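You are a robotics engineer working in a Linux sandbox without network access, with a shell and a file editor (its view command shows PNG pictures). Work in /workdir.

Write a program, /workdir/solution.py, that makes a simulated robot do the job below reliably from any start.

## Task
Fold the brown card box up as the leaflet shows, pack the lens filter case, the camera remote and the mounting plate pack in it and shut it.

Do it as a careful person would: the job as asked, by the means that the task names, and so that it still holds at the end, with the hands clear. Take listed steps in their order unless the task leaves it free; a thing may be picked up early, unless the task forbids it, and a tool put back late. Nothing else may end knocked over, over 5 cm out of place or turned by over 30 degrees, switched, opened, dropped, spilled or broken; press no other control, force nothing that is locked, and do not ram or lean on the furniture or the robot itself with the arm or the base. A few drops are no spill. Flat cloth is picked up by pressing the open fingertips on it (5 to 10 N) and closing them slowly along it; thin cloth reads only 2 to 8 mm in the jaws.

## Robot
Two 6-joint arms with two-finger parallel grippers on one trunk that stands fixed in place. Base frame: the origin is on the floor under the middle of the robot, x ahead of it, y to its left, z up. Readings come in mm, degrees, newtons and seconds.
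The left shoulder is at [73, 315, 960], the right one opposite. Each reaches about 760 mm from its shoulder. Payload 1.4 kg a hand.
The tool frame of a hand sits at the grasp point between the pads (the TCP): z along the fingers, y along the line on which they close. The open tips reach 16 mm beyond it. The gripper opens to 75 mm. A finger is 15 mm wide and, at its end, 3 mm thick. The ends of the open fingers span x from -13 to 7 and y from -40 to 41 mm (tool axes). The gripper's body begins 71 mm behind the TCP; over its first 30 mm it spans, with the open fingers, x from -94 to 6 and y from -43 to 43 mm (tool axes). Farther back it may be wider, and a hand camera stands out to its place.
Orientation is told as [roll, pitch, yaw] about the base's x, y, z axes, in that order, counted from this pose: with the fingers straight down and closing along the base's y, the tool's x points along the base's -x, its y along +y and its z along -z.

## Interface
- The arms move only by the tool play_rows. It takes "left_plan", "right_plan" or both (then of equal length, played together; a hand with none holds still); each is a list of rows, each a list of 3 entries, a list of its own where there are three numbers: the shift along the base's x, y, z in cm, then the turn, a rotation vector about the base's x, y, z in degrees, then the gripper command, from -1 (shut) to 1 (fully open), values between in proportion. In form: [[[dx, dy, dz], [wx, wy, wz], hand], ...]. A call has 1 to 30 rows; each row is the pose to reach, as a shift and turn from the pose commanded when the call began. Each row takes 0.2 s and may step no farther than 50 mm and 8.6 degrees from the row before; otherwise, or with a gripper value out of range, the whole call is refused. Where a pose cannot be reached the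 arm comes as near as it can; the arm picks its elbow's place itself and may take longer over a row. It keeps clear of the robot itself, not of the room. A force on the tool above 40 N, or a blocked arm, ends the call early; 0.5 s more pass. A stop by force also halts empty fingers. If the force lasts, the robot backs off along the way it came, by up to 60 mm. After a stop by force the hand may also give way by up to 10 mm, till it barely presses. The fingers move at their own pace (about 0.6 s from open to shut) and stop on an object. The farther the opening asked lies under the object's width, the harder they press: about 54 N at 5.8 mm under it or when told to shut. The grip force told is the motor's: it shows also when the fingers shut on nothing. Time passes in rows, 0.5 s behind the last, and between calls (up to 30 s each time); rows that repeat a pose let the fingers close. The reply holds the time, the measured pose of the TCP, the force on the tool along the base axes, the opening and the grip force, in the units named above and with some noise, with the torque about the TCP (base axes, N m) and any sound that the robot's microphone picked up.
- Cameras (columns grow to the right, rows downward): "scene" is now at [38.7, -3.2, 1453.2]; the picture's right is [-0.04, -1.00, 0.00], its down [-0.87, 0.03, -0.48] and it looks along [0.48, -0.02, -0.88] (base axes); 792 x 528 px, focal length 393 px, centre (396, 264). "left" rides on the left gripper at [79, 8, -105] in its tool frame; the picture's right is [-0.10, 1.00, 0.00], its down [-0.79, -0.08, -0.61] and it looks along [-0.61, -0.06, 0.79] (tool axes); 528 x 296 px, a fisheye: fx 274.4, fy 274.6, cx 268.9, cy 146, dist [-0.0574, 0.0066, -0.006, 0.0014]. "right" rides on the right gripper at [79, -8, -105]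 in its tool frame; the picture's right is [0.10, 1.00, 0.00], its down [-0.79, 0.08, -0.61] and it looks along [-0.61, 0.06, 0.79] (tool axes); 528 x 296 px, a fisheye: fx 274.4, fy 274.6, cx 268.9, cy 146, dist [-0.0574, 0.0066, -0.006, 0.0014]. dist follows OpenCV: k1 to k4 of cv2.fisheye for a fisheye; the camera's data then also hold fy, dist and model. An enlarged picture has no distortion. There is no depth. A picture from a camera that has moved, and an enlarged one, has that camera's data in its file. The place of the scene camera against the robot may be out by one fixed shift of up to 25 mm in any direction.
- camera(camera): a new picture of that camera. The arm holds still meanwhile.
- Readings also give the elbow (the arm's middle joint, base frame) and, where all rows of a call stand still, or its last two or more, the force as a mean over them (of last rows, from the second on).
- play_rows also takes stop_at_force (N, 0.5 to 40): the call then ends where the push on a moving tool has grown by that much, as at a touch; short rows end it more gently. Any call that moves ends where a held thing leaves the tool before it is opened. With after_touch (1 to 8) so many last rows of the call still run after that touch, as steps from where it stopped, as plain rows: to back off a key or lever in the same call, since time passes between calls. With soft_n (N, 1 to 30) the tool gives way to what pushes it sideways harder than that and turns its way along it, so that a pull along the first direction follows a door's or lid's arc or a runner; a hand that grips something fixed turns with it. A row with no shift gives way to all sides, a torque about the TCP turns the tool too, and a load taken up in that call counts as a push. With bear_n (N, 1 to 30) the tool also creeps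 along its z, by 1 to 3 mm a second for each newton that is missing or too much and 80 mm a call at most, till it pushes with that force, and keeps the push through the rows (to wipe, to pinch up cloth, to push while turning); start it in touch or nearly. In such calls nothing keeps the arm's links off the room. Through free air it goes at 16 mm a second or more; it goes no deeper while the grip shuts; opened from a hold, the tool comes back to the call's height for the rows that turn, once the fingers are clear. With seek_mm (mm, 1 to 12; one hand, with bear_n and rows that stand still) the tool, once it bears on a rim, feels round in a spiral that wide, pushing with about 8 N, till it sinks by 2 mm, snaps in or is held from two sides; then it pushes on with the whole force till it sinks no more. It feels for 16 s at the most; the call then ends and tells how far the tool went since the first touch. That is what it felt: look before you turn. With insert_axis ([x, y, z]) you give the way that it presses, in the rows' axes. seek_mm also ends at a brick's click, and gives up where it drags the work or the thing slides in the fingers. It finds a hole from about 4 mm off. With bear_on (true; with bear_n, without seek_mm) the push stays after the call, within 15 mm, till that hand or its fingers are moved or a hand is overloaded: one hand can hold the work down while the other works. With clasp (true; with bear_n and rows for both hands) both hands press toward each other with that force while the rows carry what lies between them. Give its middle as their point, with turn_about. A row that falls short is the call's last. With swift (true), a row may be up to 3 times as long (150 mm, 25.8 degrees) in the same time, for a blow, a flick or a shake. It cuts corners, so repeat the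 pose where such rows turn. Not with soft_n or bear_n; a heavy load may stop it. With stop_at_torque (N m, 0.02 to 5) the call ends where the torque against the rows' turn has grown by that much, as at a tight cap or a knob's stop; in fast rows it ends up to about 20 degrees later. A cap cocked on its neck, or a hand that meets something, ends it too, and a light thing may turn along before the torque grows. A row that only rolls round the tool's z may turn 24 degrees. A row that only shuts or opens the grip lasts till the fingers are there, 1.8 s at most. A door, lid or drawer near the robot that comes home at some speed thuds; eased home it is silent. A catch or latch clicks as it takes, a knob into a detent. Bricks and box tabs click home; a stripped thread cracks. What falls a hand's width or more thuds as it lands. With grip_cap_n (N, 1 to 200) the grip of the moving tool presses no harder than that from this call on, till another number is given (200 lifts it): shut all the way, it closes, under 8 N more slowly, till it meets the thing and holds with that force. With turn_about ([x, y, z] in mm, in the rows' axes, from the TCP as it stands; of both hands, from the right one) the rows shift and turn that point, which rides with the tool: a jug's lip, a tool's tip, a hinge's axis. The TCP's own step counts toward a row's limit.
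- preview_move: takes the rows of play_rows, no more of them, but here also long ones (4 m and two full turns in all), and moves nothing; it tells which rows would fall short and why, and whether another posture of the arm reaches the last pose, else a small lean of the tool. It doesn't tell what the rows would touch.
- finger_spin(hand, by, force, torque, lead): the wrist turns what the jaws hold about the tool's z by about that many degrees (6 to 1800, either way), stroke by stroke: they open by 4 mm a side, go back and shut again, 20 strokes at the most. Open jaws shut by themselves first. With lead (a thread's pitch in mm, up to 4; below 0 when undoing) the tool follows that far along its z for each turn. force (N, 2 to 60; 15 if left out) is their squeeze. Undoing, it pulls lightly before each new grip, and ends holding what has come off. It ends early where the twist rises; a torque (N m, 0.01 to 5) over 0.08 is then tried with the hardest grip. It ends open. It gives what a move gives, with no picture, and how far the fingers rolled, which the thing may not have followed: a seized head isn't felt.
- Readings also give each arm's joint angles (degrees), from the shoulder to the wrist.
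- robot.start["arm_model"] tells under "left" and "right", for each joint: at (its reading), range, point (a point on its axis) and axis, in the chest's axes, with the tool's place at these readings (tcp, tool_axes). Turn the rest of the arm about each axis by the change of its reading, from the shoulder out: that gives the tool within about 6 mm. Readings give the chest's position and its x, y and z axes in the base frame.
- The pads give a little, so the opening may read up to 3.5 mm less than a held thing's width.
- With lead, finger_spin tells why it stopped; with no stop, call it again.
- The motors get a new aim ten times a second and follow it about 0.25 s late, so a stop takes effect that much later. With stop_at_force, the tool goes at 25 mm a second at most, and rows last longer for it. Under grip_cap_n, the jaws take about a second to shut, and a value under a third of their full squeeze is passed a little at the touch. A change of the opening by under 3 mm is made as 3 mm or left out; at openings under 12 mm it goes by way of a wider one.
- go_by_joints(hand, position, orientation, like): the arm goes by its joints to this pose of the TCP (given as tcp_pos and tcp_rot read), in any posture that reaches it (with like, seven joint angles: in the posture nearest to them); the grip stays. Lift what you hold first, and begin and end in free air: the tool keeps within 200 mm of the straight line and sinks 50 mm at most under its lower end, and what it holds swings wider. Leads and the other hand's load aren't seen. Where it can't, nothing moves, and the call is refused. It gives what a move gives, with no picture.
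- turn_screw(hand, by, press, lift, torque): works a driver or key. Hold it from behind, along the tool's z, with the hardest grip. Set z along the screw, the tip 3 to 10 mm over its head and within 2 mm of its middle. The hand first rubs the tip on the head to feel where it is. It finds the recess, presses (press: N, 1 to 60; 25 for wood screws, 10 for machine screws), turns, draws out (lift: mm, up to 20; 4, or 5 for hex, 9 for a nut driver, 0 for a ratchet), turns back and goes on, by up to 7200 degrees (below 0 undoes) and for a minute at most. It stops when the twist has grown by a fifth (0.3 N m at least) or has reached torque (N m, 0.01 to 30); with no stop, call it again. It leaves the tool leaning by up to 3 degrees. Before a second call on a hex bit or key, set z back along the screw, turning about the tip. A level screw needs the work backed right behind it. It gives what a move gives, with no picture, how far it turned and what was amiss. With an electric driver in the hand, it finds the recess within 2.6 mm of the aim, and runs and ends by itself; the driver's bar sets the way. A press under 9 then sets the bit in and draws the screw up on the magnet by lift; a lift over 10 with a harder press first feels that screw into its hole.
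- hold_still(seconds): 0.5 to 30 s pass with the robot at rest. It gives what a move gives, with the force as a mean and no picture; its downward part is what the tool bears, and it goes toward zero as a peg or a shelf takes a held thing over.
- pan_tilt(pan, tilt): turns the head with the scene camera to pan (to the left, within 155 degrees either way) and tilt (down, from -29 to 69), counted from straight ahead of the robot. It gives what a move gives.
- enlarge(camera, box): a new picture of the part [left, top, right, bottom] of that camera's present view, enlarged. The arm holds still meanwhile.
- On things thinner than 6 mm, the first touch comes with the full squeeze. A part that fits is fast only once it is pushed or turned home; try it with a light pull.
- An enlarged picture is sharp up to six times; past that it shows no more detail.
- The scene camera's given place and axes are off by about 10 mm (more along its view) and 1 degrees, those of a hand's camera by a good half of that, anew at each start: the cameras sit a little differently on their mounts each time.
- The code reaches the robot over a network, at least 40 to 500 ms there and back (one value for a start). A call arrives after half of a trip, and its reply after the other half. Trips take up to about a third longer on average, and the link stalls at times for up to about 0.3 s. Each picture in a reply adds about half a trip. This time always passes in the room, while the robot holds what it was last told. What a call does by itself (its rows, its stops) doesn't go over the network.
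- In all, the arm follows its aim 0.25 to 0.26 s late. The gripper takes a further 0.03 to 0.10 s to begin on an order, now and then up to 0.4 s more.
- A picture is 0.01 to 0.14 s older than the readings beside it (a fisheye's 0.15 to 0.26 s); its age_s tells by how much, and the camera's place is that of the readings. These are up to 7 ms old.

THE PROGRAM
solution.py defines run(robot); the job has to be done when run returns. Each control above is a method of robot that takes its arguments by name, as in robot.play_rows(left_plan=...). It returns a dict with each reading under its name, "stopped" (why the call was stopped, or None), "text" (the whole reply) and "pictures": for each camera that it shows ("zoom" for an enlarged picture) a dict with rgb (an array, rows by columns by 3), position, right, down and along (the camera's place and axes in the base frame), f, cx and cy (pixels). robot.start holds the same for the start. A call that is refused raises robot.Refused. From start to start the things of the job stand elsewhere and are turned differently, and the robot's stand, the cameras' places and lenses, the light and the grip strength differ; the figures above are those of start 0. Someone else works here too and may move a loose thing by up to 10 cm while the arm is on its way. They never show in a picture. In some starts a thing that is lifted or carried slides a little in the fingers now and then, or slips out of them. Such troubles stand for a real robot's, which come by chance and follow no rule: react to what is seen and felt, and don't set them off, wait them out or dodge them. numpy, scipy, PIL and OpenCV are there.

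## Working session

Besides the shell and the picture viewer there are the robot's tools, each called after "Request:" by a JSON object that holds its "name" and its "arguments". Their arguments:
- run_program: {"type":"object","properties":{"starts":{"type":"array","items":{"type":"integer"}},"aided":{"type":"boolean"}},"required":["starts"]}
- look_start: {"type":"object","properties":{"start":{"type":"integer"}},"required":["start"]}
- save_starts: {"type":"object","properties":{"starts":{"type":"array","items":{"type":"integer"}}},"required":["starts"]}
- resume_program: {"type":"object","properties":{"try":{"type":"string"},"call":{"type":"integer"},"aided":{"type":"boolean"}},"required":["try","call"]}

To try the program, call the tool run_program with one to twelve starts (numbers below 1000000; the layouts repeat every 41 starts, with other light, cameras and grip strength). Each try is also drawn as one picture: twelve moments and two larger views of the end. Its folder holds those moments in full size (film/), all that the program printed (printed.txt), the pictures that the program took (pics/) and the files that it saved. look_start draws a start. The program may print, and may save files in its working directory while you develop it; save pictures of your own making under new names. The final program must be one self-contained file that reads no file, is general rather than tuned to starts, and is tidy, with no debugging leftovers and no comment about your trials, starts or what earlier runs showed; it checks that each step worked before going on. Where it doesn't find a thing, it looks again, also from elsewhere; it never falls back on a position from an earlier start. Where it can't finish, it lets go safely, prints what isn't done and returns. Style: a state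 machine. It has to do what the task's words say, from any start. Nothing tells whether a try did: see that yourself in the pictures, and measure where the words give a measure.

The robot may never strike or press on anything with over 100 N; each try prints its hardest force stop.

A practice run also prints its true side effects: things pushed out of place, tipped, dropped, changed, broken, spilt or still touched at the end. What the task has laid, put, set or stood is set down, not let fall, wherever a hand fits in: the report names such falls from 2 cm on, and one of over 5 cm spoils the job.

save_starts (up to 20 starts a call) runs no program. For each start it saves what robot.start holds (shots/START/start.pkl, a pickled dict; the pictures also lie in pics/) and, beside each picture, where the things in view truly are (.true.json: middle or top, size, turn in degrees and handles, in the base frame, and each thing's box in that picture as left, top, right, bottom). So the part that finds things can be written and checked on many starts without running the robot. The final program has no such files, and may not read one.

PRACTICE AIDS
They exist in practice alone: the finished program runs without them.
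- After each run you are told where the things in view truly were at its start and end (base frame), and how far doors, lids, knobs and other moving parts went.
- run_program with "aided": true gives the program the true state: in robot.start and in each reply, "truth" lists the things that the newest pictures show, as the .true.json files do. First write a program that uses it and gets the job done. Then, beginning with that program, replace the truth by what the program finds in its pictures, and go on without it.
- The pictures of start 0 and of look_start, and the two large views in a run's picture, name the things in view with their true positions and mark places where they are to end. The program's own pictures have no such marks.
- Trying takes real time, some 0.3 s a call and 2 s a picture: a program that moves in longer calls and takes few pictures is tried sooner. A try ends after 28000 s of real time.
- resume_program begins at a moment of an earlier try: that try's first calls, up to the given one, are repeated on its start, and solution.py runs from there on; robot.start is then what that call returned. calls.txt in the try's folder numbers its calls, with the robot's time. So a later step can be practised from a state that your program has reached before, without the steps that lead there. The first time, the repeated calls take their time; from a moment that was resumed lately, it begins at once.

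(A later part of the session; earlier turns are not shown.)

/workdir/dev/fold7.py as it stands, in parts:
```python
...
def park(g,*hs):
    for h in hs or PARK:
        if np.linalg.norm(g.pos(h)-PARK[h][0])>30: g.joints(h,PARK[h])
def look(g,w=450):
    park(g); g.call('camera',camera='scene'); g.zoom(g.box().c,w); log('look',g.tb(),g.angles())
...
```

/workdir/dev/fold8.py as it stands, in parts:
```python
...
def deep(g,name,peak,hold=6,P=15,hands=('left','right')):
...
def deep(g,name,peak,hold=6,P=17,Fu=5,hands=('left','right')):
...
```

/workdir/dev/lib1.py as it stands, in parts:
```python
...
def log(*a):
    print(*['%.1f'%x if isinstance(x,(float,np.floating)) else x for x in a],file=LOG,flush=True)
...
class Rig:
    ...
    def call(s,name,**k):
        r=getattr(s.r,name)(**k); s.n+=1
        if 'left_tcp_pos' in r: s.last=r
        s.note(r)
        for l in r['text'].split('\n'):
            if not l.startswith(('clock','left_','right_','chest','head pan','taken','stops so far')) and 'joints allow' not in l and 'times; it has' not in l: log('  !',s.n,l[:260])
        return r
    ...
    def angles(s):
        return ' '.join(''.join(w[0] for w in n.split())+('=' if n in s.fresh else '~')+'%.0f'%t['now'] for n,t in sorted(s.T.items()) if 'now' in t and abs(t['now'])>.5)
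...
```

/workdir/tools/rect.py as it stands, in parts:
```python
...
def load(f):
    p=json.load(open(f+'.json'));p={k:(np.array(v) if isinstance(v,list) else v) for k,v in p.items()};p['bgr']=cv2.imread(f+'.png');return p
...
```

```bash
cd /workdir; cat dev/fold8.py dev/fold9.py; cat dev/e19.py; cat tools/R tools/L
```

```text
def d2(a): return A(-cosd(a),sind(a))
def onwall(c1,S,s): return A(0,1.5)+59*d2(c1)+6.8*d2(c1+S/2)+s*d2(c1+S)+1.5*d2(c1+S-90)
def two(s,T1,T2,F=(0,0),at=None,under=0):
    """fingertips at T1 (inner) and T2 (outer), in (u,z); F acts at `at`"""
    d=T1-T2; w=np.hypot(*d); ph=-atand(d[1],d[0]); m=(T1+T2)/2; at=m if at is None else at
    return aim(s.h,s.at(*m)+s.bias,handR(s.inw,ph,s.beta,s.cam),w-under,TIP,s.inw*F[0]+UP*F[1],s.at(*at))
def wall(g,cam=-1):
    B=g.box(); return Crease(g,'left',B.P(0,91.6,0),B.V(0,-1,0),59,0,cam,'front wall')
def lift(g,r,top=85,ph1=25):
    s=wall(g); B=g.box()
    def p(c1,ph,f,w=0):
        c3=A(0,1.5)+65.8*d2(c1); T=c3+r*d2(90+ph); F=f*d2(c1+90)
        return aim(s.h,s.at(*T),handR(s.inw,ph,0,s.cam),w,TIP,s.inw*F[0]+UP*F[1],s.at(*c3))
    for c in((10,20,30,40),(55,70,top)):
        s.go(*[p(c1,ph1*c1/top,4.5) for c1 in c],step=15); s.st('lift')
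    g.zoom(B.P(0,100,30),300); g.call('hold_still',seconds=4)
    s.go(p(70,15,2),p(52,0,0)); s.st('back')
    s.go((None,None,grip(30)),(p(52,0,0)[0]+UP*45,None,grip(30))); s.st('free'); g.zoom(B.P(0,100,30),300)
def front(g):
    B=g.box(); s=wall(g)
    def p(T2,ph,w,F=(0,0)): return two(s,A(*T2)+w*d2(180+ph),A(*T2),F)
    s.go(p((-110,100),-30,72),p((-115,45),-60,72),p((-105,28),-60,72),hold=1,grip_cap_n=200); s.st('start')
    s.go(p((-80,28),-60,72,(0,0)),p((-50,28),-60,72,(2,0)),p((-28,28),-60,72,(3,-1)),step=15); s.st('touch'); g.zoom(B.P(0,100,30),300)
    s.go(p((-15,32),-50,68,(4.5,-1)),p((-1.5,35),-40,64,(6,-2)),step=15,turn=5); s.st('up'); g.zoom(B.P(0,100,30),300)
    for SS in((90,105,120),(135,150),(165,)):
        ps=[]
        for S in SS:
            T1=onwall(90,S,45); n=-4.5*d2(S)
            ps.append(two(s,T1,A(-1.5,np.interp(S,(90,150,180),(35,26,20))),(6,n[1]),None))
        s.go(*ps,turn=5); s.st('S%d'%S); g.zoom(B.P(0,100,30),300)
    s.go(two(s,A(8,20),A(-1.5,20),(3,-3),under=10),hold=3); s.st('shut'); g.zoom(B.P(0,100,30),300)
    g.call('hold_still',seconds=5)
    s.go(two(s,A(8,20),A(-1.5,20),under=10),(None,None,grip(30)),hold=1); s.st('open')
    s.go(two(s,A(18,100),A(-12,100)))
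def over(s,ph1,peak,hold,ph2=None):
    g=s.g; u0,r=hinge(s); s.bias=A(0,0,0); o=A(u0,1.5); ph2=ph2 or ph1
    s.go(*[roll(s,u0,r,ph,5,.2) for ph in np.linspace(0,ph1,7)[1:]]); s.st('top')
    def p(th,ph,w,F):
        T2=o+r*d2(th)+1.5*d2(th-90); return two(s,T2+w*d2(180+ph),T2,F)
    w=((o+r*d2(peak)+1.5*d2(peak-90))[1]-3)/sind(ph2)-2.5
    s.go(p((90+ph1+peak)/2,(ph1+ph2)/2,w,(2,-5)),p(peak,ph2,w,(2,-9)),p(peak,ph2,w,(2,-14)),hold=1); s.st('press %.0f'%w)
    if hold: g.call('hold_still',seconds=hold)
    rest=(peak-14)*.66
    s.go(p(peak,ph2,w,(1,-4)),*[p(th,min(ph1,th-90),max(w,20),(0,0)) for th in np.linspace(peak,rest-6,6)[1:]]); s.st('back')
    s.go((p(rest-6,rest-96,30,(0,0))[0]+UP*55,None,grip(30))); g.call('camera',camera=s.h); s.st('free')
def side(g,name,peak=150,hold=6,hands=('left','right')):
    L=HINGE[name][2]-20
    for ph1 in(45,40,35,30):
        C=crease(g,name,hands,keys=((0,-25,0),(0,0,L),(0,0,90),(ph1,L*sind(ph1),L*cosd(ph1)),(ph1,L+3,12)))
        if C and abs(C.beta)<=20: break
    log('ph1',ph1)
    if grasp(C,g.T[name]['now']): over(C,ph1,peak,hold)
def grasp(s,th0):
    g=s.g; L=s.L; w=min(75,L*cosd(th0)+22); s.lev=0; s.bias=A(0,0,0)
    z=0 if th0<35 else L*sind(th0)-24; h=L*sind(th0)-z+1
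    c=-L*cosd(th0)-13+w/2
    g.joints(s.h,s.pose(c,90,0,0,w))
    s.go(s.pose(c,z+15,0,0,w),hold=1,grip_cap_n=200)
    s.bias=g.servo(s.h,s.pose(c,z+15,0,0,w),n=1)
    if z: s.go(s.pose(c,z+1.5,0,0,w)); s.st('down')
    else:
        s.go(s.pose(c,1.5,0,0,w,2,c),s.pose(c,1.5,0,0,w,5,c),step=12); s.st('down')
        s.bias=s.bias+UP*np.clip(s.loc(g.pt(s.h))[2]-1.5,-8,8)
    s.go(s.pose(c,z+1.5,0,0,0,0 if z else 4,c),hold=4,grip_cap_n=20); s.st('bite')
    ze=L-h-2
    s.go(*[s.pose(c*(1-f*f),z+1.5+(ze-z)*f,0,0,0,4,c*(1-f)) for f in(.1,.3,.55,.8,1)],hold=1,grip_cap_n=200); s.st('shut')
    if g.w(s.h)<8 and g.w(s.h)>1: return True
    s.go((None,None,grip(40)),s.pose(0,100,0,0,40)); return False
def grasp(s,th0):
    g=s.g; L=s.L; w=min(75,L*cosd(th0)+22); s.lev=0; s.bias=A(0,0,0)
    z=0 if th0<35 else L*sind(th0)-22; h=L*sind(th0)-z
    c=-L*cosd(th0)-13+w/2
    g.joints(s.h,s.pose(c,90,0,0,w))
    s.go(s.pose(c,z+15,0,0,w),hold=1,grip_cap_n=200)
    s.bias=g.servo(s.h,s.pose(c,z+15,0,0,w),n=1)
    if z: s.go(s.pose(c,z+1.5,0,0,w)); s.st('down')
    else:
        s.go(s.pose(c,1.5,0,0,w,2,c),s.pose(c,1.5,0,0,w,5,c),step=12); s.st('down')
        s.bias=s.bias+UP*np.clip(s.loc(g.pt(s.h))[2]-1.5,-8,8)
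    ps=[]; w0=h/np.tan(np.radians(min(th0,85)))
    for w in list(np.arange(w0+4,12,-5))+[0,0,0]:
        lead=w+5 if w else (10,5,0)[sum(p[2]==-1 for p in ps)]
        th=max(th0,atand(h,lead)); u=-L*cosd(th)+min(lead,w0)/2
        ps.append(s.pose(u,1.5+L*sind(th)-h,0,0,w,4,u*.5))
    s.go(*ps,hold=1); s.st('shut')
    if g.w(s.h)<8 and g.w(s.h)>1: return True
    s.go((None,None,grip(40)),s.pose(0,100,0,0,40)); return False
def over(s,ph1,peak,hold):
    g=s.g; L=s.L; u0,r=hinge(s); r-=s.bias[2]; s.bias=UP*s.bias[2]; o=A(u0,1.5)
    s.go(*[roll(s,u0,r,ph,4,.2) for ph in np.linspace(0,ph1,7)[1:]]); s.st('top r%.0f'%r)
    def T2(th,r): return o+r*d2(th)+1.5*d2(th-90)
    T1=A(u0+L+8,4); a=T2(90+ph1,r); b=T2(140,r); a1=a+3*d2(180+ph1)
    s.go(*[two(s,a1+(T1-a1)*f,a+(b-a)*f,(0,-4-3*f)) for f in np.linspace(0,1,7)[1:]],hold=1); s.st('anchor')
    e=T2(peak,min(r,L-22))
    s.go(*[two(s,T1,b+(e-b)*f,(0,-8-4*f)) for f in(.33,.67,1)],hold=2); s.st('flat')
    if hold: g.call('hold_still',seconds=hold)
    rest=(peak-14)*.62; w=np.hypot(*(T1-e))+5
    ps=[two(s,T2(th,r)+w*d2(180+ph),T2(th,r),(0,-F)) for th,ph,F in((peak,12,5),(150,18,2),(130,20,1),(110,15,0),(rest-12,5,0))]
    s.go(*ps,(ps[-1][0]+UP*55,None)); g.call('camera',camera=s.h); s.st('free')
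def over(s,ph1,hold):
    g=s.g; u0,r=hinge(s); r-=s.bias[2]; s.bias=UP*s.bias[2]
    s.go(*[roll(s,u0,r,ph,4,.2) for ph in np.linspace(0,ph1,7)[1:]],hold=1+5*hold); s.st('top')
    ph=(76+ph1)*.63-90
    s.go(*[roll(s,u0,r,p,1,0) for p in np.linspace(ph1,ph,5)[1:]],(None,None,grip(30)),roll(s,u0,r+40,ph,0,w=30)); g.call('camera',camera=s.h); s.st('free')
def side(g,name,hold=3,hands=('left','right')):
    L=HINGE[name][2]-20
    for ph1 in(45,40,35,30):
        C=crease(g,name,hands,keys=((0,-25,0),(0,0,L),(0,0,90),(ph1,L*sind(ph1),L*cosd(ph1))))
        if C and abs(C.beta)<=10: break
    log('ph1',ph1)
    if grasp(C,g.T[name]['now']): over(C,ph1,hold)
def deep(g,name,peak,hold=6,P=15,hands=('left','right')):
    th0=g.T[name]['now']; L=HINGE[name][2]; u1=min(75-L*cosd(th0)-7,L+6)
    s=crease(g,name,hands,keys=((0,u1-37,0),(0,u1-37,80),(30,u1-32,22),(30,u1-10,10)))
    g.joints(s.h,s.pose(u1,85,0,37.5,75))
    s.go(s.pose(u1,75,0,37.5,75),hold=1,grip_cap_n=200)
    s.bias=g.servo(s.h,s.pose(u1,75,0,37.5,75),n=1)
    s.go(s.pose(u1,15,0,37.5,75),s.pose(u1,3,4,37.5,75,2,u1),s.pose(u1,3,4,37.5,75,7,u1),step=20); s.st('down')
    u1,_,z=s.loc(g.pt(s.h,s.f1(75))); s.bias=A(0,0,0)
    e=A(0,1.5)+min(33,L-17)*d2(peak)+1.5*d2(peak-90); w=np.hypot(u1-e[0],e[1]-4); ph=min(32,atand(e[1]-4,u1-e[0]))
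    if ph==32: w=(u1*np.tan(np.radians(180-peak))-1)/(sind(32)+cosd(32)*np.tan(np.radians(180-peak)))
    def p(ph,w,P,x=0): return s.pose(u1,z,ph,w/2,w,P,u1-x)
    s.go(p(4,75,P),p(30,70,P),*[p(30,x,P,8) for x in np.linspace(70,w+8,5)[1:]],p(ph,w,P,10),turn=5,hold=2); s.st('flat w%.0f ph%.0f'%(w,ph))
    if hold: g.call('hold_still',seconds=hold)
    s.go(p(ph,w+6,P*.7,5),p(25,50,8),p(15,72,6),p(8,75,3),s.pose(u1-3,z+15,3,37.5,75),s.pose(u1-10,85,0,37.5,75),step=20); g.call('camera',camera=s.h); s.st('free')
def sag(h,p,R,F,at):
    p1,R1=loaded(h,p,R,F,at); return max(np.linalg.norm(p1-p)/6,np.degrees(Rot.from_matrix(R1@R.T).magnitude()))
def crease(g,name,hands=('left','right'),keys=None,park=True,load=None):
    """keys: (phi,u,z) of the point between the tips; load: (phi,u,z,P,x)"""
    pt,inw,L,span=HINGE[name]; B=g.box(); inw=B.V(*inw,0); t=np.cross(UP,inw); o=[]
    if not keys: keys=((-4,-30,0),(18,-26,10),(38,-23,18)); load=(38,-23,18,20,15)
    for h in hands:
        for k in(-1,-.5,0,.5,1):
            c=B.P(*pt,0)+t*span*k
            for cam in(1,-1):
                for beta in(0,10,-10,20,-20,30,-30):
                    def ps(phi,u,z): R=handR(inw,phi,beta,cam); return c+inw*u+UP*z-16*R[:,2],R
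                    m,a=reach(h,[ps(*x) for x in keys])
                    if m<3: continue
                    sg=sag(h,*ps(*load[:3]),-UP*load[3]+inw*4,c+inw*load[4]) if load else 0
                    o.append((abs(beta)*.15+a+max(0,20-m)*.3+abs(k)+max(0,sg-15),h,k,cam,beta,a,m,sg))
    if not o: return None
    _,h,k,cam,beta,a,m,sg=min(o); log(name,h,k,cam,beta,a,m,'sag',sg)
    other='left' if h=='right' else 'right'
    if park and np.linalg.norm(g.pos(other)-PARK[other][0])>40: g.joints(other,PARK[other])
    C=Crease(g,h,B.P(*pt,0)+t*span*k,inw,L,beta,cam,name); C.ease=min(1,18.5/max(sg,1)); return C
def deep(g,name,peak,hold=6,P=17,Fu=5,hands=('left','right')):
    th0=g.T[name]['now']; L=HINGE[name][2]; u1=min(75-L*cosd(th0)-6,L+8)
    s=crease(g,name,hands,keys=((0,u1-37,0),(0,u1-37,80),(32,u1-32,22),(32,u1-10,10)),load=(32,u1-10,10,P,u1-5)); P*=s.ease
    g.joints(s.h,s.pose(u1,85,0,37.5,75))
    s.go(s.pose(u1,75,0,37.5,75),hold=1,grip_cap_n=200)
    s.bias=g.servo(s.h,s.pose(u1,75,0,37.5,75),n=1)
    s.go(s.pose(u1,15,0,37.5,75),s.pose(u1,3,4,37.5,75,2,u1),s.pose(u1,3,4,37.5,75,7,u1),step=20); s.st('down')
    u1,_,z=s.loc(g.pt(s.h,s.f1(75))); s.bias=A(0,0,0)
    e=A(0,1.5)+min(35,L-15)*d2(peak)+1.5*d2(peak-90); w=np.hypot(u1-e[0],e[1]-4); ph=min(32,atand(e[1]-4,u1-e[0]))
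    if ph==32: w=(u1*np.tan(np.radians(180-peak))-1)/(sind(32)+cosd(32)*np.tan(np.radians(180-peak)))
    def p(ph,w,P,x=0,Fu=0): return s.pose(u1,z,ph,w/2,w,P,u1-x,Fu)
    s.go(p(4,75,P),p(32,70,P,0,Fu/2),*[p(32,x,P,8,Fu) for x in np.linspace(70,w+6,6)[1:]],turn=5,hold=1); s.st('closed')
    s.go(p(ph,w,P,10,Fu/2),hold=2); s.st('flat w%.0f ph%.0f'%(w,ph))
    if hold: g.call('hold_still',seconds=hold)
    u1=s.loc(g.pt(s.h,s.f1(g.w(s.h))))[0]
    s.go(p(ph,w+6,P*.7,5),p(25,50,8),p(15,72,6),p(8,75,3),s.pose(u1-3,z+15,3,37.5,75),s.pose(u1-10,85,0,37.5,75),step=20); g.call('camera',camera=s.h); s.st('free')
def front1(g):
    B=g.box(); s=wall(g)
    def p(T2,ph,w,F=(0,0)): return two(s,A(*T2)+w*d2(180+ph),A(*T2),F)
    s.go(p((-110,100),-30,72),p((-115,45),-68,72),p((-100,32),-68,72),hold=1,grip_cap_n=200)
    s.bias=g.servo('left',p((-100,32),-68,72),n=1); s.st('start')
    s.go(p((-80,32),-68,72,(0,0)),p((-50,32),-68,72,(2,0)),p((-20,32),-68,72,(3,0)),p((-1.5,32),-68,72,(5,0)),step=15,hold=1); s.st('up')
    for SS in((50,65,80),(90,100),(110,120)):
        ps=[]
        for S in SS:
            T1=onwall(90,S,50)+A(-2,2); n=-4.5*d2(S)
            ps.append(two(s,T1,A(-1.5,35),(5,n[1]),None))
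        s.go(*ps,turn=5); s.st('S%d'%S)
    g.zoom(B.P(0,100,30),300)
    return s
def front2(s):
    g=s.g; B=g.box()
    for SS in((130,),(140,),(150,),(165,)):
        ps=[]
        for S in SS:
            T1=onwall(90,S,47); n=-4.5*d2(S)
            ps.append(two(s,T1,A(-1.5,np.interp(S,(120,150,180),(35,26,20))),(4,n[1]),None))
        s.go(*ps,turn=5,hold=1); s.st('S%d'%S)
    g.zoom(B.P(0,100,30),300)
    s.go(two(s,A(8,20),A(-1.5,20),(3,-3),under=10),hold=3); s.st('shut'); g.zoom(B.P(0,100,30),300)
    g.call('hold_still',seconds=5)
    s.go(two(s,A(8,20),A(-1.5,20),under=-20),hold=1); s.st('open')
    s.go(two(s,A(18,100),A(-12,100)))
def onwall(c1,S,s):
    c2=max(5,S-115); return A(0,1.5)+59*d2(c1)+6.8*d2(c1+c2)+s*d2(c1+S)+1.5*d2(c1+S-90)
def front1(g):
    B=g.box(); s=wall(g)
    def p(T2,ph,w,F=(0,0)): return two(s,A(*T2)+w*d2(180+ph),A(*T2),F)
    s.go(p((-110,100),-30,72),p((-115,45),-68,72),p((-100,32),-68,72),hold=1,grip_cap_n=200)
    s.bias=g.servo('left',p((-100,32),-68,72),n=1); s.st('start')
    ps=[p((-50,32),-68,72,(2,0)),p((-20,32),-68,72,(3,0)),p((-1.5,32),-68,72,(5,0))]
    for S in(50,65,80,90,100,110,120,130,140,150,160):
        n=-4.5*d2(S)
        ps.append(two(s,onwall(90,S,52),A(-1.5,np.interp(S,(100,130,160),(34,24,12))),(np.interp(S,(90,160),(5,3)),min(-2,n[1])),None))
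    s.go(*ps,step=22,turn=6,hold=1); s.st('S160')
    g.zoom(B.P(0,100,30),300)
    return s
def front2(s):
    g=s.g; B=g.box()
    s.go(two(s,A(8,12),A(-1.5,12),(2,-5),under=10),hold=3); s.st('shut'); g.zoom(B.P(0,100,30),300)
    g.call('hold_still',seconds=3); s.st('held')
    s.go(two(s,A(8,20),A(-1.5,20),under=-20),hold=1); s.st('open')
    s.go(two(s,A(18,100),A(-12,100)))
def front1(g):
    B=g.box(); s=wall(g)
    def p(T2,ph,w,F=(0,0)): return two(s,A(*T2)+w*d2(180+ph),A(*T2),F)
    s.go(p((-110,100),-30,72),p((-115,45),-68,72),p((-100,32),-68,72),hold=1,grip_cap_n=200)
    s.bias=g.servo('left',p((-100,32),-68,72),n=1); s.st('start')
    ps=[p((-50,32),-68,72,(2,0)),p((-20,32),-68,72,(3,0)),p((-1.5,32),-68,72,(5,0))]
    for S in(50,65,80,90,100):
        n=-4.5*d2(S)
        ps.append(two(s,onwall(90,S,52),A(-1.5,34),(4,min(-2,n[1])),None))
    ps+=[two(s,A(48,46),A(-3,30),(1,-8),A(48,46)),two(s,A(46,36),A(-3,24),(0,-12),A(46,36)),two(s,A(44,24),A(-3,18),(0,-12),A(44,24))]
    s.go(*ps,step=22,turn=6,hold=2); s.st('press')
    s.go(two(s,A(44,8),A(-3,8),(0,-8),A(40,8)),hold=2); s.st('down')
    g.zoom(B.P(0,100,30),300)
    return s
def front2(s):
    g=s.g; B=g.box()
    s.go(*[two(s,A(u,9),A(-1.5,9),(0,-2)) for u in(36,30,24,18)],two(s,A(8,9),A(-1.5,9),(0,-3),under=10),hold=4); s.st('shut'); g.zoom(B.P(0,100,30),300)
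    g.call('hold_still',seconds=3); s.st('held')
    s.go(two(s,A(8,20),A(-1.5,20),under=-20),hold=1); s.st('open')
    s.go(two(s,A(18,100),A(-12,100)))
HINGE['wall top']=((0,150.6),(0,-1),65,20)
_pry=pry
def tray(g):
    for name in('right side','left side'):
        g.call('camera',camera='scene'); side(g,name,4)
    g.call('camera',camera='scene'); carry(g,'left',-1,Box((385,190),10)); g.call('camera',camera='scene')
    H=hold(g,'right',-30,-290,10)
    for sa,sb in((-1,1),(1,1),(1,-1),(-1,-1)): ear(g,'left',sa,sb,151)
    unhold(g,'right',H); look(g)
def lift(g,r,top=85,ph1=25):
    s=wall(g); B=g.box()
    def p(c1,ph,f,w=0):
        c3=A(0,1.5)+59*d2(c1); T=c3+r*d2(90+ph); F=f*d2(c1+90)
        return aim(s.h,s.at(*T),handR(s.inw,ph,0,s.cam),w,TIP,s.inw*F[0]+UP*F[1],s.at(*c3))
    for c in((10,20,30,40),(55,70,top)):
        s.go(*[p(c1,ph1*c1/top,4.5) for c1 in c],step=15); s.st('lift')
    g.call('hold_still',seconds=3)
    s.go(p(70,15,2),p(52,0,0)); s.st('back')
    s.go((None,None,grip(30)),(p(52,0,0)[0]+UP*45,None,grip(30))); s.st('free'); g.zoom(B.P(0,100,30),300)
def side(g,name,hold=3,hands=('left','right')):
    L=HINGE[name][2]-20
    for ph1 in(48,44,40,35,30):
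        C=crease(g,name,hands,keys=((0,-25,0),(0,0,L),(0,0,90),(ph1,L*sind(ph1),L*cosd(ph1))))
        if C and abs(C.beta)<=20: break
    log('ph1',ph1)
    if grasp(C,g.T[name]['now']): over(C,ph1,hold)
def tray(g):
    for name in('right side','left side'):
        g.call('camera',camera='scene'); side(g,name,6)
    g.call('camera',camera='scene'); carry(g,'left',-1,Box((385,190),10)); g.call('camera',camera='scene')
    H=hold(g,'right',-30,-290,10)
    for sa,sb in((-1,1),(1,1),(1,-1),(-1,-1)): ear(g,'left',sa,sb,151)
    unhold(g,'right',H); look(g)
def wedge(g,h='right',sa=-1,b=0):
    B=g.box(); th=g.T[('left' if sa>0 else 'right')+' side']['now']; s=wall(g)
    def pose(up,v,w=None,z=0):
        e=B.V(sa*cosd(th),0,sind(th)); d=B.V(0,1,0)
        return aim(h,B.P(sa*91.6,b,1.5+z)+e*up,frame(-e*cosd(v[1])+d*sind(v[1]),d*v[0]),w)
    best=max((min(15,reach(h,[pose(u,v)[:2] for u in(35,100)])[0])-abs(v[1]-15)*.3,v) for v in[(c,x) for c in(1,-1) for x in(0,15,30)]); v=best[1]; log('wedge',best)
    g.joints(h,pose(100,v)); g.move(**{h:[pose(75,v,36),pose(35,v,36)]},hold=1)
    g.move(**{h:[pose(35,v,0)]*4+[pose(35,v,0,40)]},hold=1,grip_cap_n=200)
    def p(u,z,ph=-68,w=72): return two(s,A(u,z)+w*d2(180+ph),A(u,z))
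    g.joints('left',p(-150,70)); s.go(p(-150,20),hold=1); s.bias=g.servo('left',p(-150,20),n=1)
    g.zoom(B.P(0,100,30),400); s.st('lifted '+str(g.T['inner wall']['centre']))
    s.go(p(-145,6),p(-90,8),p(-88,20),hold=1); s.st('under'); g.zoom(B.P(0,100,30),400)
    g.move(**{h:[pose(35,v,0,2),pose(35,v,30),pose(110,v,30)]},step=15); g.zoom(B.P(0,100,30),400); s.st('rest')
    H=hold(g,'right',0,-15,18,(-5,-25),F=(0,3)); s2=wall(g); s2.bias=s.bias; s=s2
    def q(c1,r,f,ph=-68): T=A(0,1.5)+r*d2(c1)+1.5*d2(c1-90); return two(s,T+72*d2(180+ph),T,f*d2(c1+90),T)
    for cc in((20,30,40),(55,70,85)):
        s.go(*[q(c,88,3) for c in cc],step=15); s.st('raise')
    g.zoom(B.P(0,100,30),400); g.call('hold_still',seconds=3)
    s.go(q(60,88,1),q(40,88,0),q(30,100,0)); s.st('back'); g.zoom(B.P(0,100,30),400)
def tip(g,h='left',sa=-1,b=40,top=72,lean=25):
    B=g.box(); th=g.T[('left' if sa>0 else 'right')+' side']['now']; o=B.P(0,91.6,1.5); ax=B.V(-1,0,0)
    e=B.V(sa*cosd(th),0,sind(th)); d=B.V(0,1,0); R=frame(-e*cosd(lean)+d*sind(lean),d)
    def pose(up,t=0,w=None,z=0,f=0):
        Q=rot(ax,t); return aim(h,o+UP*z+Q@(B.P(sa*91.6,b,1.5)+e*up-o),Q@R,w,F=-UP*f,at=o+d*120)
    log('tip',[reach(h,[pose(25,t)[:2]]) for t in(0,top/2,top)])
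    def st(t): log(g.n,t,B.of(g.pt(h)),'w',g.w(h),g.last[h+'_grasp_force'],'F',B.M.T@g.F(h),'T',B.M.T@g.Tq(h)*10,g.tb(),g.T['box']['centre'][2],g.angles())
    g.joints(h,pose(100)); g.move(**{h:[pose(75,0,36),pose(25,0,36)]},hold=1)
    g.move(**{h:[(None,None,-1),pose(25,0,0)]},grip_cap_n=200); st('grip')
    for tt in((6,12,20),(30,40),(50,60,top)):
        g.move(**{h:[pose(25,t,0,6,2) for t in tt]}); st('tilt')
    g.zoom(B.P(0,100,30),500); g.call('hold_still',seconds=3)
    g.move(**{h:[pose(25,t,0,6) for t in np.linspace(top,0,10)[1:]]+[pose(25,0,0)]},turn=8.4); st('down')
    g.move(**{h:[(None,None,grip(30)),pose(100,0,30)]}); st('free'); look(g)
def front1(g,c0):
    B=g.box(); s=wall(g)
    def p(T1,ph,w,F=(0,0)): T1=A(*T1); return two(s,T1,T1-max(w,.01)*d2(180+ph),F,T1)
    def q(c1,S,r,ph,w,f,t=0):
        T=A(0,1.5)+59*d2(c1)+r*d2(c1+S)+4*d2(c1+S-90); return p(T,ph,w,f*d2(c1+S+90)+t*d2(c1+S))
    e=A(0,1.5)+124*d2(c0)
    g.joints('left',p(e+A(-35,40),-40,0)); s.go(p(e+A(-35,40),-40,0),p(e+A(-15,-25),-40,0),hold=1,grip_cap_n=200)
    s.bias=g.servo('left',p(e+A(-15,-25),-40,0),n=1); s.st('start')
    s.go(*[q(c,0,36,-40,0,f) for c,f in((c0,0),(50,1.5),(70,2),(90,3))],step=18); s.st('up')
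    s.go(q(90,10,36,-36,0,7),q(90,25,38,-30,0,6),q(90,40,42,-22,0,4.5),step=10,turn=5); s.st('S40')
    s.go(q(90,55,47,-14,20,4),q(90,70,51,-6,56,4),step=12,turn=5,hold=1); s.st('S70'); g.zoom(B.P(0,100,30),300)
    s.go(q(90,85,52,-6,56,5,1),q(90,100,52,-6,54,7,1),step=12,turn=5,hold=1); s.st('S100'); g.zoom(B.P(0,100,30),300)
    s.go(two(s,A(47,32),A(-3,28),(0,-12),A(46,36)),two(s,A(45,20),A(-3,18),(0,-12),A(44,24)),step=12,hold=2); s.st('press')
    s.go(two(s,A(45,8),A(-3,8),(0,-6),A(40,8)),hold=2); s.st('down')
    g.zoom(B.P(0,100,30),300)
    return s
def front2(s):
    g=s.g; B=g.box()
    s.go(*[two(s,A(u,14),A(-1.5,14),(0,-2)) for u in(36,30,24,18)],two(s,A(8,14),A(-1.5,14),(0,-2),under=10),hold=8); s.st('shut'); g.zoom(B.P(0,100,30),300)
    s.go(two(s,A(8,14),A(-1.5,14),under=-20),hold=1); s.st('open')
    s.go(two(s,A(18,100),A(-12,100)))
def front1(g,c0):
    B=g.box(); s=wall(g)
    def p(T1,ph,w,F=(0,0)): T1=A(*T1); return two(s,T1,T1-max(w,.01)*d2(180+ph),F,T1)
    def q(c1,S,r,ph,w,f,t=0):
        T=A(0,1.5)+59*d2(c1)+r*d2(c1+S)+4*d2(c1+S-90); return p(T,ph,w,f*d2(c1+S+90)+t*d2(c1+S))
    e=A(0,1.5)+124*d2(c0)
    g.joints('left',p(e+A(-35,40),-40,0)); s.go(p(e+A(-35,40),-40,0),p(e+A(-15,-25),-40,0),hold=1,grip_cap_n=200)
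    s.bias=g.servo('left',p(e+A(-15,-25),-40,0),n=1); s.st('start')
    s.go(*[q(c,0,36,-40,0,f) for c,f in((c0,0),(50,1.5),(70,2),(90,3))],step=18); s.st('up')
    s.go(q(90,10,36,-36,0,7),q(90,25,38,-30,0,6),q(90,40,42,-22,0,4),step=10,turn=5); s.st('S40')
    s.go(q(88,55,47,-16,20,3,-1),q(88,70,51,-12,62,3,-2),step=12,turn=5,hold=1); s.st('S70')
    s.go(p((48,68),-18,60,(-1,-5)),p((48,64),-20,60,(-1,-10)),step=12,turn=5,hold=1); s.st('S90'); g.zoom(B.P(0,100,30),300)
    for i in range(10):
        u,_,z=s.loc(g.pt('left',s.f1(g.w('left'))))
        if z<42: break
        s.go(p((46,z-4),min(-3,-atand(z-40,56)),58,(-1,-20)),hold=12); s.st('press')
    s.go(two(s,A(45,20),A(-3,18),(0,-8),A(44,24)),two(s,A(45,12),A(-3,12),(0,-3),A(40,8)),hold=2); s.st('down')
    g.zoom(B.P(0,100,30),300)
    return s
def wall(g,cam=-1,a=0):
    B=g.box(); return Crease(g,'left',B.P(a,91.6,0),B.V(0,-1,0),59,0,cam,'front wall')
def front1(g):
    B=g.box(); s=wall(g,a=-42)
    def p(T2,ph,w,F=(0,0)): return two(s,A(*T2)+w*d2(180+ph),A(*T2),F)
    s.go(p((-110,100),-30,72),p((-115,45),-68,72),p((-100,32),-68,72),hold=1,grip_cap_n=200)
    s.bias=g.servo('left',p((-100,32),-68,72),n=1); s.st('start')
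    ps=[p((-50,32),-68,72,(2,0)),p((-20,32),-68,72,(2.5,0)),p((-2.5,32),-68,72,(4,0))]
    for S in(50,65,80,90,100):
        n=-4.5*d2(S)
        ps.append(two(s,onwall(90,S,52),A(-3,34),(3,min(-2,n[1])),None))
    s.go(*ps,step=22,turn=6,hold=1); s.st('S100')
    s.go(two(s,A(48,46),A(-5,30),(0,-8),A(48,46)),two(s,A(46,36),A(-5,24),(0,-12),A(46,36)),two(s,A(44,24),A(-5,18),(0,-12),A(44,24)),step=12,hold=2); s.st('press')
    s.go(two(s,A(44,10),A(-3,10),(0,-6),A(40,8)),hold=2); s.st('down')
    s.go(*[two(s,A(u,12),A(-1.5,12),(0,-2)) for u in(36,30,24,18,14)],hold=2); s.st('narrow')
    return s
def palm(s,be,z,w,P):
    R=handR(s.inw,0,-be,s.cam); t=s.at(3.4,z)+s.bias
    return aim(s.h,t,R,w,TIP,-UP*P,t+R@A(-90,0,-87))
def front2(s):
    g=s.g; B=g.box(); log(handR(s.inw,0,20,s.cam)[:,2])
    for be in(12,18,24):
        s.go(palm(s,be,12,15,4),hold=1); s.st('lean %d'%be)
    g.zoom(B.P(0,100,30),300)
    for P in(12,20):
        s.go(palm(s,24,16,15,P),hold=2); s.st('press %d'%P)
    for w in(8,15,0):
        s.go(palm(s,24,16,w,20),hold=5); s.st('w %d'%w)
    s.go(palm(s,24,20,30,0),hold=1); s.st('open')
    s.go(palm(s,10,100,30,0))
def run(robot):
    g=Rig(robot); g.call('camera',camera='scene')
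    try:
        carry(g,'left',-1,Box((450,50),-15)); look(g,700)
        for name in('right lid wing','left lid wing','lid flap'):
            for k in range(3):
                g.call('camera',camera='scene'); r=pry(crease(g,name,('right',))); print(name,r)
                if r[1]>=14: break
            g.call('camera',camera='scene'); side(g,name,5,('right',)); park(g)
        look(g,700)
    except robot.Refused as e: log('REFUSED',e)
    print(g.angles())
#!/bin/bash
# log of the newest run, last call, montage of its own zooms
cd /workdir; tools/L $1; d=$(ls -d runs/* | tail -1); tail -1 $d/calls.txt; date
#!/bin/bash
# L [start] : log of the newest run
cd /workdir; d=$(ls -d runs/*start$1* | tail -1); [ -n "$1" ] && d=$(ls -d runs/*start$1 runs/*start$1_* 2>/dev/null | sort | tail -1); echo $d; cut -c1-230 $d/log.txt
```

```bash
cd /workdir; ls runs/054_start14 runs/054_start14/pics | head -40; cat runs/054_start14/log.txt | cut -c1-200 | tail -20; tail -5 runs/054_start14/calls.txt
```

```text
runs/054_start14:
calls.txt
film
film.png
log.txt
pics
printed.txt
solution.py

runs/054_start14/pics:
295_zoom.json
295_zoom.png
296_scene.json
296_scene.png
303_scene.json
303_scene.png
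304_scene.json
304_scene.png
305_zoom.json
305_zoom.png
306_scene.json
306_scene.png
321_scene.json
321_scene.png
336_scene.json
336_scene.png
345_right.json
345_right.png
347_scene.json
347_scene.png
365_scene.json
365_scene.png
374_right.json
374_right.png
376_scene.json
376_scene.png
390_scene.json
390_scene.png
399_right.json
399_right.png
74 down [9.8 0.9 0.6] [-57.2   1.    0.4] phi -0.2 w 67.0 gf 0.0 F [1.9 1.1 5.9] T -0.15 [464.0, 59.0] y-15 t0 fw~90 iw~96 lbe=86 lfe=90 llw=15 ls=89 lf=1 rbe=86 rfe~90 rlw=81 rs=90 wt~84
75 shut [-1.  -0.8 37. ] [-5.6 -0.8 37. ] phi 0.6 w 4.6 gf 16.0 F [-2.4 -1.2  5.7] T -0.18 [464.0, 61.0] y-16 t0 fw~90 iw~96 lbe=86 lfe=90 llw=78 ls=89 lf=1 rbe=86 rfe~90 rlw=81 rs=90 wt~84
77 top [26.3  0.3 29.4] [24.6  0.3 31.5] phi 48.7 w 2.7 gf 6.9 F [ 2.2 -0.1  6.8] T 0.01 [470.0, 58.0] y-15 t0 fw~90 iw=96 lbe=86 lfe~90 llw=138 ls=89 lf=1 rbe=86 rfe~90 rlw=81 rs=90 wt~84
79 free [-21.3  -8.8  71. ] [-50.8  -9.1  67.1] phi -7.7 w 29.8 gf 0.2 F [ 4.4  2.7 -0.8] T 0.27 [476.0, 62.0] y-17 t0 fw~90 iw~96 lbe=86 lfe=90 llw=80 ls=89 lf=1 rbe=86 rfe~90 rlw=81 rs=90 wt~84
lid flap right 0 1 0 9.4 23.1 sag 14.3
87 level 1 -9 [10.9  1.9  0.9] [-60.8   1.8  -3. ] phi -3.1 w 71.8 gf 0.0 F [ 1.4 -0.3 17.7] T 0.16 [476.0, 62.0] y-17 t0 fw~90 iw~96 lbe=86 lfe~90 llw=80 ls=89 lf=1 rbe=86 rfe=90 rlw=81 rs=90 wt~84
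88 gap -7 [0.4 2.9 0.6] [-54.9   2.4  -2.9] phi -3.6 w 55.4 gf 3.8 F [ 0.2 -0.6 15.9] T 0.12 [475.0, 58.0] y-17 t0 fw~90 iw~96 lbe=86 lfe~90 llw=80 ls=89 lf=1 rbe=86 rfe=90 rlw=81 rs=90 wt~84
89 r4 [-1.9  3.7 -0.4] [-53.8   3.   -0.8] phi -0.5 w 51.9 gf 5.6 F [-2.4  0.3 22.1] T -0.60 [475.0, 58.0] y-17 t0 fw~90 iw~96 lbe=86 lfe~90 llw=80 ls=89 lf=4 rbe=86 rfe=90 rlw=81 rs=90 wt~84
90 r12 [-2.1  3.9 -0.2] [-51.9   3.5   5.9] phi 7.0 w 50.2 gf 11.6 F [-4.7  0.  20.3] T -0.57 [475.0, 58.0] y-17 t0 fw~90 iw=96 lbe=86 lfe~90 llw=80 ls=89 lf=12 rbe=86 rfe~90 rlw=81 rs=90 wt~84
91 r21 [-0.   4.6 -0.7] [-47.9   4.5  12.9] phi 15.8 w 49.8 gf 9.6 F [-4.6  2.1 20.5] T -0.57 [475.0, 58.0] y-17 t0 fw~90 iw=96 lbe=86 lfe~90 llw=80 ls=89 lf=22 rbe=86 rfe~90 rlw=81 rs=90 wt~84
92 r30 [ 0.2  5.9 -1.5] [-43.2   5.9  19.2] phi 25.5 w 48.1 gf 9.9 F [-2.7  0.9 18.8] T -0.36 [475.0, 58.0] y-17 t0 fw~90 iw=96 lbe=86 lfe~90 llw=80 ls=89 lf=32 rbe=86 rfe~90 rlw=81 rs=90 wt~84
93 r38 [ 0.7  7.  -2.5] [-39.    7.1  23.9] phi 33.7 w 47.7 gf 8.5 F [-3.   2.  19.7] T -0.33 [475.0, 58.0] y-17 t0 fw~90 iw=96 lbe=86 lfe~90 llw=79 ls=89 lf=40 rbe=86 rfe~90 rlw=81 rs=90 wt~84
94 free [ 0.6  1.7 64.7] [-74.3   1.9  59.8] phi -3.8 w 75.0 gf 0.1 F [ 2.2 -3.3 -1. ] T 0.04 [476.0, 60.0] y-17 t0 fw~90 iw~96 lbe=86 lfe~90 llw=79 ls=89 lf=14 rbe=86 rfe=90 rlw=81 rs=90 wt~84
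lid flap right 0 1 20 9.8 24.9 sag 0
ph1 48
99 down [8.  2.3 6.8] [-62.8   2.4   6.5] phi -0.3 w 70.8 gf 0.0 F [-2.6  3.  14.9] T -0.45 [476.0, 60.0] y-17 t0 fw~90 iw=96 lbe=86 lfe~90 llw=79 ls=89 lf=14 rbe=86 rfe=90 rlw=81 rs=90 wt~84
100 shut [ 5.9  0.3 45.8] [ 3.8  0.2 45.8] phi -1.6 w 2.1 gf 53.1 F [-0.7  0.6  5.5] T -0.21 [479.0, 63.0] y-17 t0 fw~90 iw=96 lbe=86 lfe~90 llw=79 ls=89 lf=88 rbe=86 rfe~90 rlw=81 rs=90 wt=84
102 top [39.4  6.4 25.5] [38.   6.4 27. ] phi 46.6 w 2.1 gf 53.1 F [-1.7  1.1  3.8] T -0.03 [483.0, 62.0] y-18 t0 fw~90 iw=96 lbe=86 lfe~90 llw=79 ls=89 lf=138 rbe=86 rfe~90 rlw=81 rs=90 wt=84
104 free [ 3.8  1.9 83.6] [-25.7   2.   77.7] phi -11.3 w 30.0 gf 0.0 F [-0.  -0.5 -0.9] T 0.02 [491.0, 60.0] y-19 t0 fw~90 iw=96 lbe=86 lfe~90 llw=79 ls=89 lf=80 rbe=86 rfe~90 rlw=81 rs=90 wt~84
look [491.0, 60.0] y-19 t0 fw~90 iw~96 lbe~86 lfe~90 llw=79 ls~89 lf=80 rbe~86 rfe=90 rlw=81 rs~90 wt~84
352 572.2 s play_rows
353 572.3 s camera
354 573.7 s go_by_joints
355 573.8 s camera
356 574.0 s enlarge
```

View /workdir/view/leaf.png

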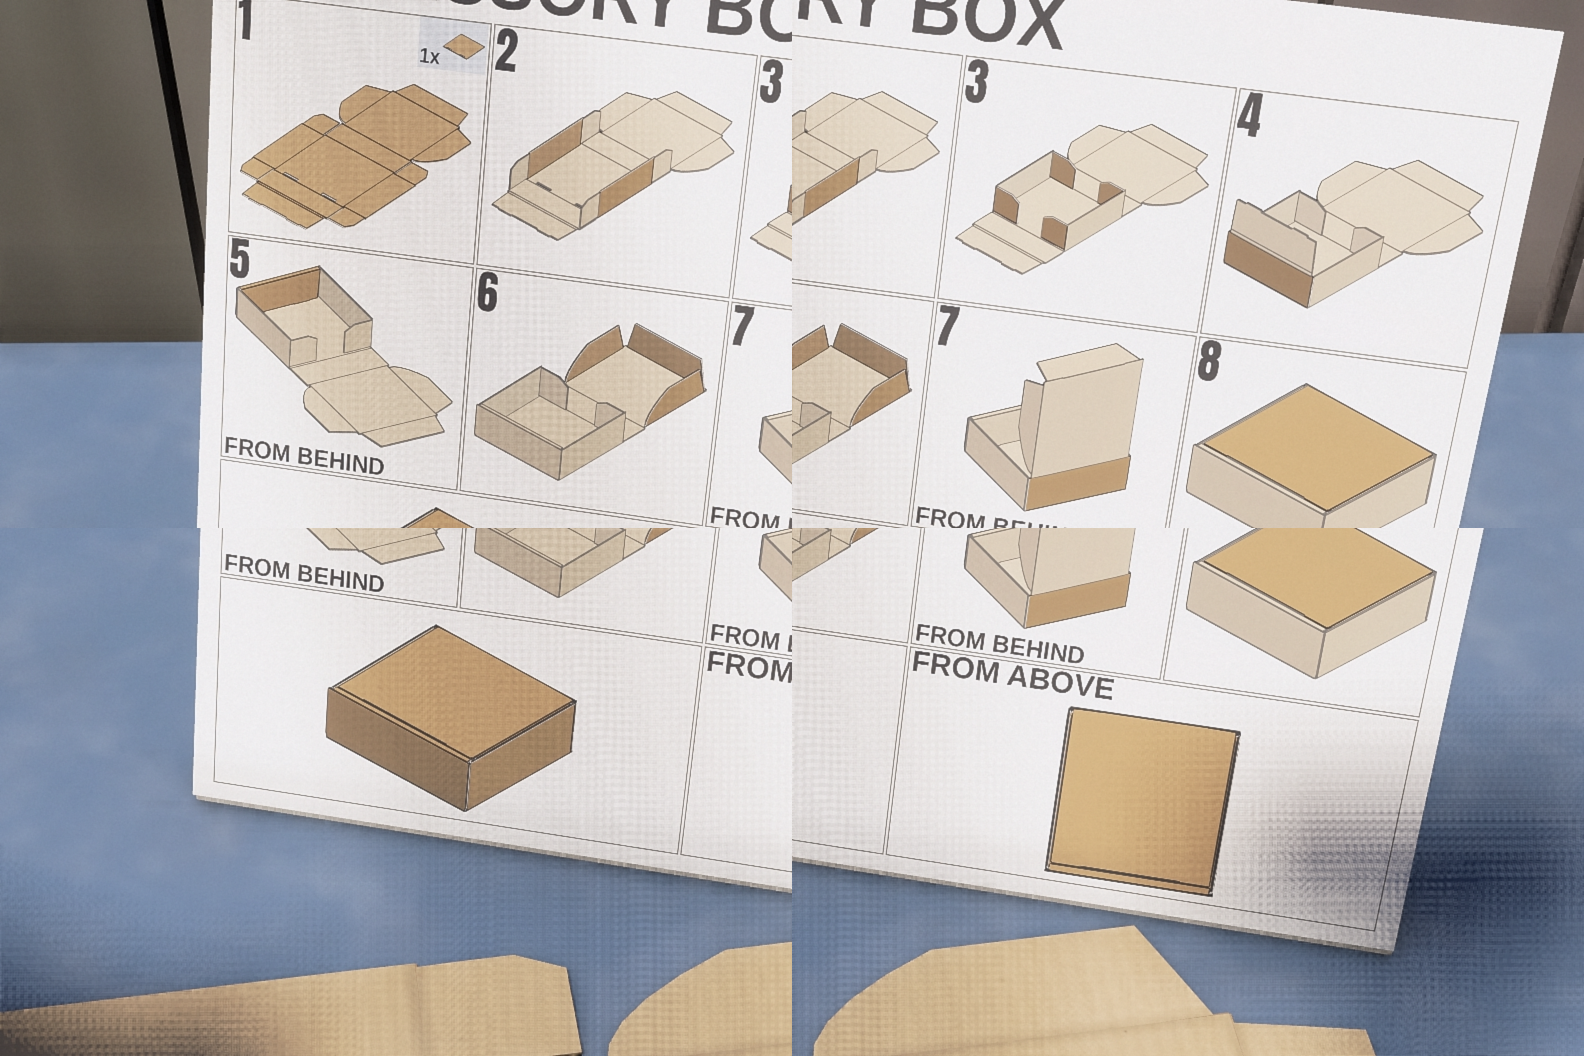

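```bash
cd /workdir; ls runs/054_start14/pics | tail -8; cp $(ls runs/054_start14/pics/*zoom.png | tail -1) view/a.png; python3 - <<'E'
import json
t=json.load(open('/workdir/shots/14/pics/000_scene.true.json'))
for x in (t if isinstance(t,list) else t['things']): print(x)
E
```

```text
390_scene.json
390_scene.png
399_right.json
399_right.png
401_scene.json
401_scene.png
402_zoom.json
402_zoom.png
{'name': 'brown card box', 'centre': [355.0, 134.0, 741.0], 'size': [183.0, 183.0, 3.0], 'yaw': -170.0, 'tilt': 0, 'foot_top_z': [740.0, 743.0], 'box': [311, 249, 396, 331]}
{'name': 'lens filter case', 'centre': [676.0, 185.0, 748.0], 'size': [54.0, 54.0, 16.0], 'yaw': 150.0, 'tilt': 0, 'foot_top_z': [740.0, 756.0], 'box': [334, 171, 357, 193]}
{'name': 'brown card box inside', 'top': [356.0, 132.0, 743.0], 'size': [156.0, 146.0], 'yaw': -170.0}
{'name': 'camera remote', 'centre': [378.0, 469.0, 748.0], 'size': [34.0, 82.0, 16.0], 'yaw': -31.0, 'tilt': 0, 'foot_top_z': [740.0, 756.0], 'box': [194, 260, 229, 288]}
{'name': 'mounting plate pack', 'centre': [622.0, -454.0, 748.0], 'size': [44.0, 66.0, 16.0], 'yaw': -9.0, 'tilt': 0, 'foot_top_z': [740.0, 756.0]}
{'name': 'brown card box right back ear', 'centre': [257.0, -4.0, 741.0], 'handles': [[265.0, -25.0, 741.0]], 'moves': 'turns', 'axis': [-0.98, -0.18, 0.0], 'pivot': [251.0, 25.0, 741.0], 'now': 0.0, 'shut_open': [90.0, 0.0], 'box': [395, 317, 425, 345]}
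{'name': 'brown card box front wall', 'centre': [334.0, 253.0, 741.0], 'moves': 'turns', 'axis': [0.98, 0.18, 0.0], 'pivot': [339.0, 224.0, 741.0], 'now': -0.0, 'shut_open': [90.0, 0.0], 'box': [285, 259, 313, 336]}
{'name': 'brown card box right lid wing', 'centre': [290.0, -123.0, 741.0], 'handles': [[273.0, -141.0, 741.0]], 'moves': 'turns', 'axis': [-0.18, 0.98, 0.0], 'pivot': [312.0, -115.0, 741.0], 'now': 0.0, 'shut_open': [90.0, 0.0], 'box': [425, 303, 494, 332]}
{'name': 'brown card box wall top', 'centre': [328.0, 285.0, 741.0], 'moves': 'turns', 'axis': [0.98, 0.18, 0.0], 'pivot': [328.0, 282.0, 741.0], 'now': -0.0, 'shut_open': [90.0, 0.0], 'box': [282, 263, 287, 334]}
{'name': 'brown card box back wall', 'centre': [377.0, 14.0, 741.0], 'moves': 'turns', 'axis': [-0.98, -0.18, 0.0], 'pivot': [372.0, 44.0, 741.0], 'now': -0.0, 'shut_open': [90.0, 0.0], 'box': [385, 248, 423, 319]}
{'name': 'brown card box inner wall', 'centre': [322.0, 317.0, 741.0], 'handles': [[318.0, 338.0, 741.0]], 'moves': 'turns', 'axis': [0.98, 0.18, 0.0], 'pivot': [327.0, 289.0, 741.0], 'now': -0.0, 'shut_open': [90.0, 0.0], 'box': [255, 263, 284, 337]}
{'name': 'brown card box right front ear', 'centre': [215.0, 228.0, 741.0], 'handles': [[215.0, 251.0, 741.0]], 'moves': 'turns', 'axis': [0.98, 0.18, 0.0], 'pivot': [220.0, 199.0, 741.0], 'now': -0.0, 'shut_open': [90.0, 0.0], 'box': [286, 332, 315, 359]}
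{'name': 'brown card box lid', 'centre': [397.0, -100.0, 741.0], 'moves': 'turns', 'axis': [-0.98, -0.18, 0.0], 'pivot': [382.0, -15.0, 741.0], 'now': 0.0, 'shut_open': [90.0, 0.0], 'box': [414, 247, 497, 314]}
{'name': 'brown card box left front ear', 'centre': [453.0, 271.0, 741.0], 'handles': [[438.0, 291.0, 741.0]], 'moves': 'turns', 'axis': [0.98, 0.18, 0.0], 'pivot': [459.0, 242.0, 741.0], 'now': -0.0, 'shut_open': [90.0, 0.0], 'box': [288, 239, 312, 261]}
{'name': 'brown card box right side', 'centre': [236.0, 112.0, 741.0], 'moves': 'turns', 'axis': [-0.18, 0.98, 0.0], 'pivot': [265.0, 117.0, 741.0], 'now': 0.0, 'shut_open': [90.0, 0.0], 'box': [314, 319, 399, 358]}
{'name': 'brown card box left side', 'centre': [474.0, 155.0, 741.0], 'moves': 'turns', 'axis': [0.18, -0.98, 0.0], 'pivot': [445.0, 150.0, 741.0], 'now': 0.0, 'shut_open': [90.0, 0.0], 'box': [312, 230, 384, 259]}
```

View /workdir/view/a.png

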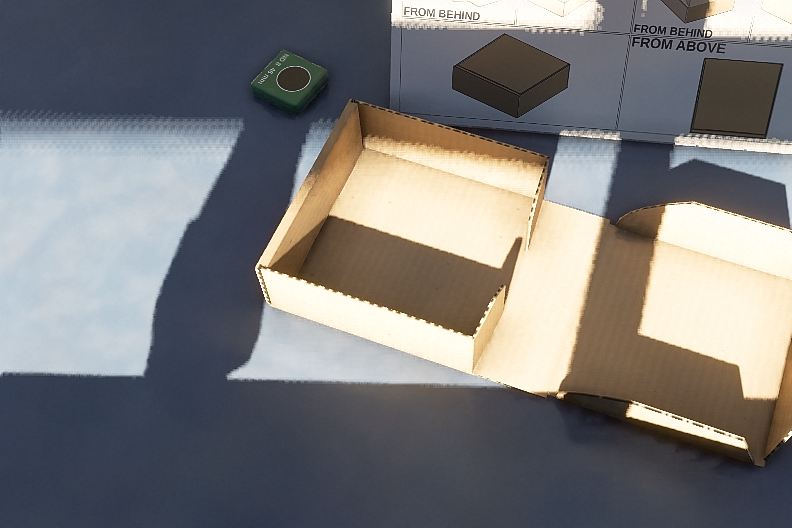

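```bash
cd /workdir; cat > dev/e20.py <<'E'
def run(robot):
    g=Rig(robot); g.call('camera',camera='scene')
    try:
        for name in('left lid wing','lid flap','right lid wing'):
            g.call('camera',camera='scene'); deep(g,name,165,hold=5,hands=('right',)); park(g)
        look(g,900)
    except robot.Refused as e: log('REFUSED',e)
    print(g.angles())
E
tools/mk dev/e20.py
```

```text
(no output)
```

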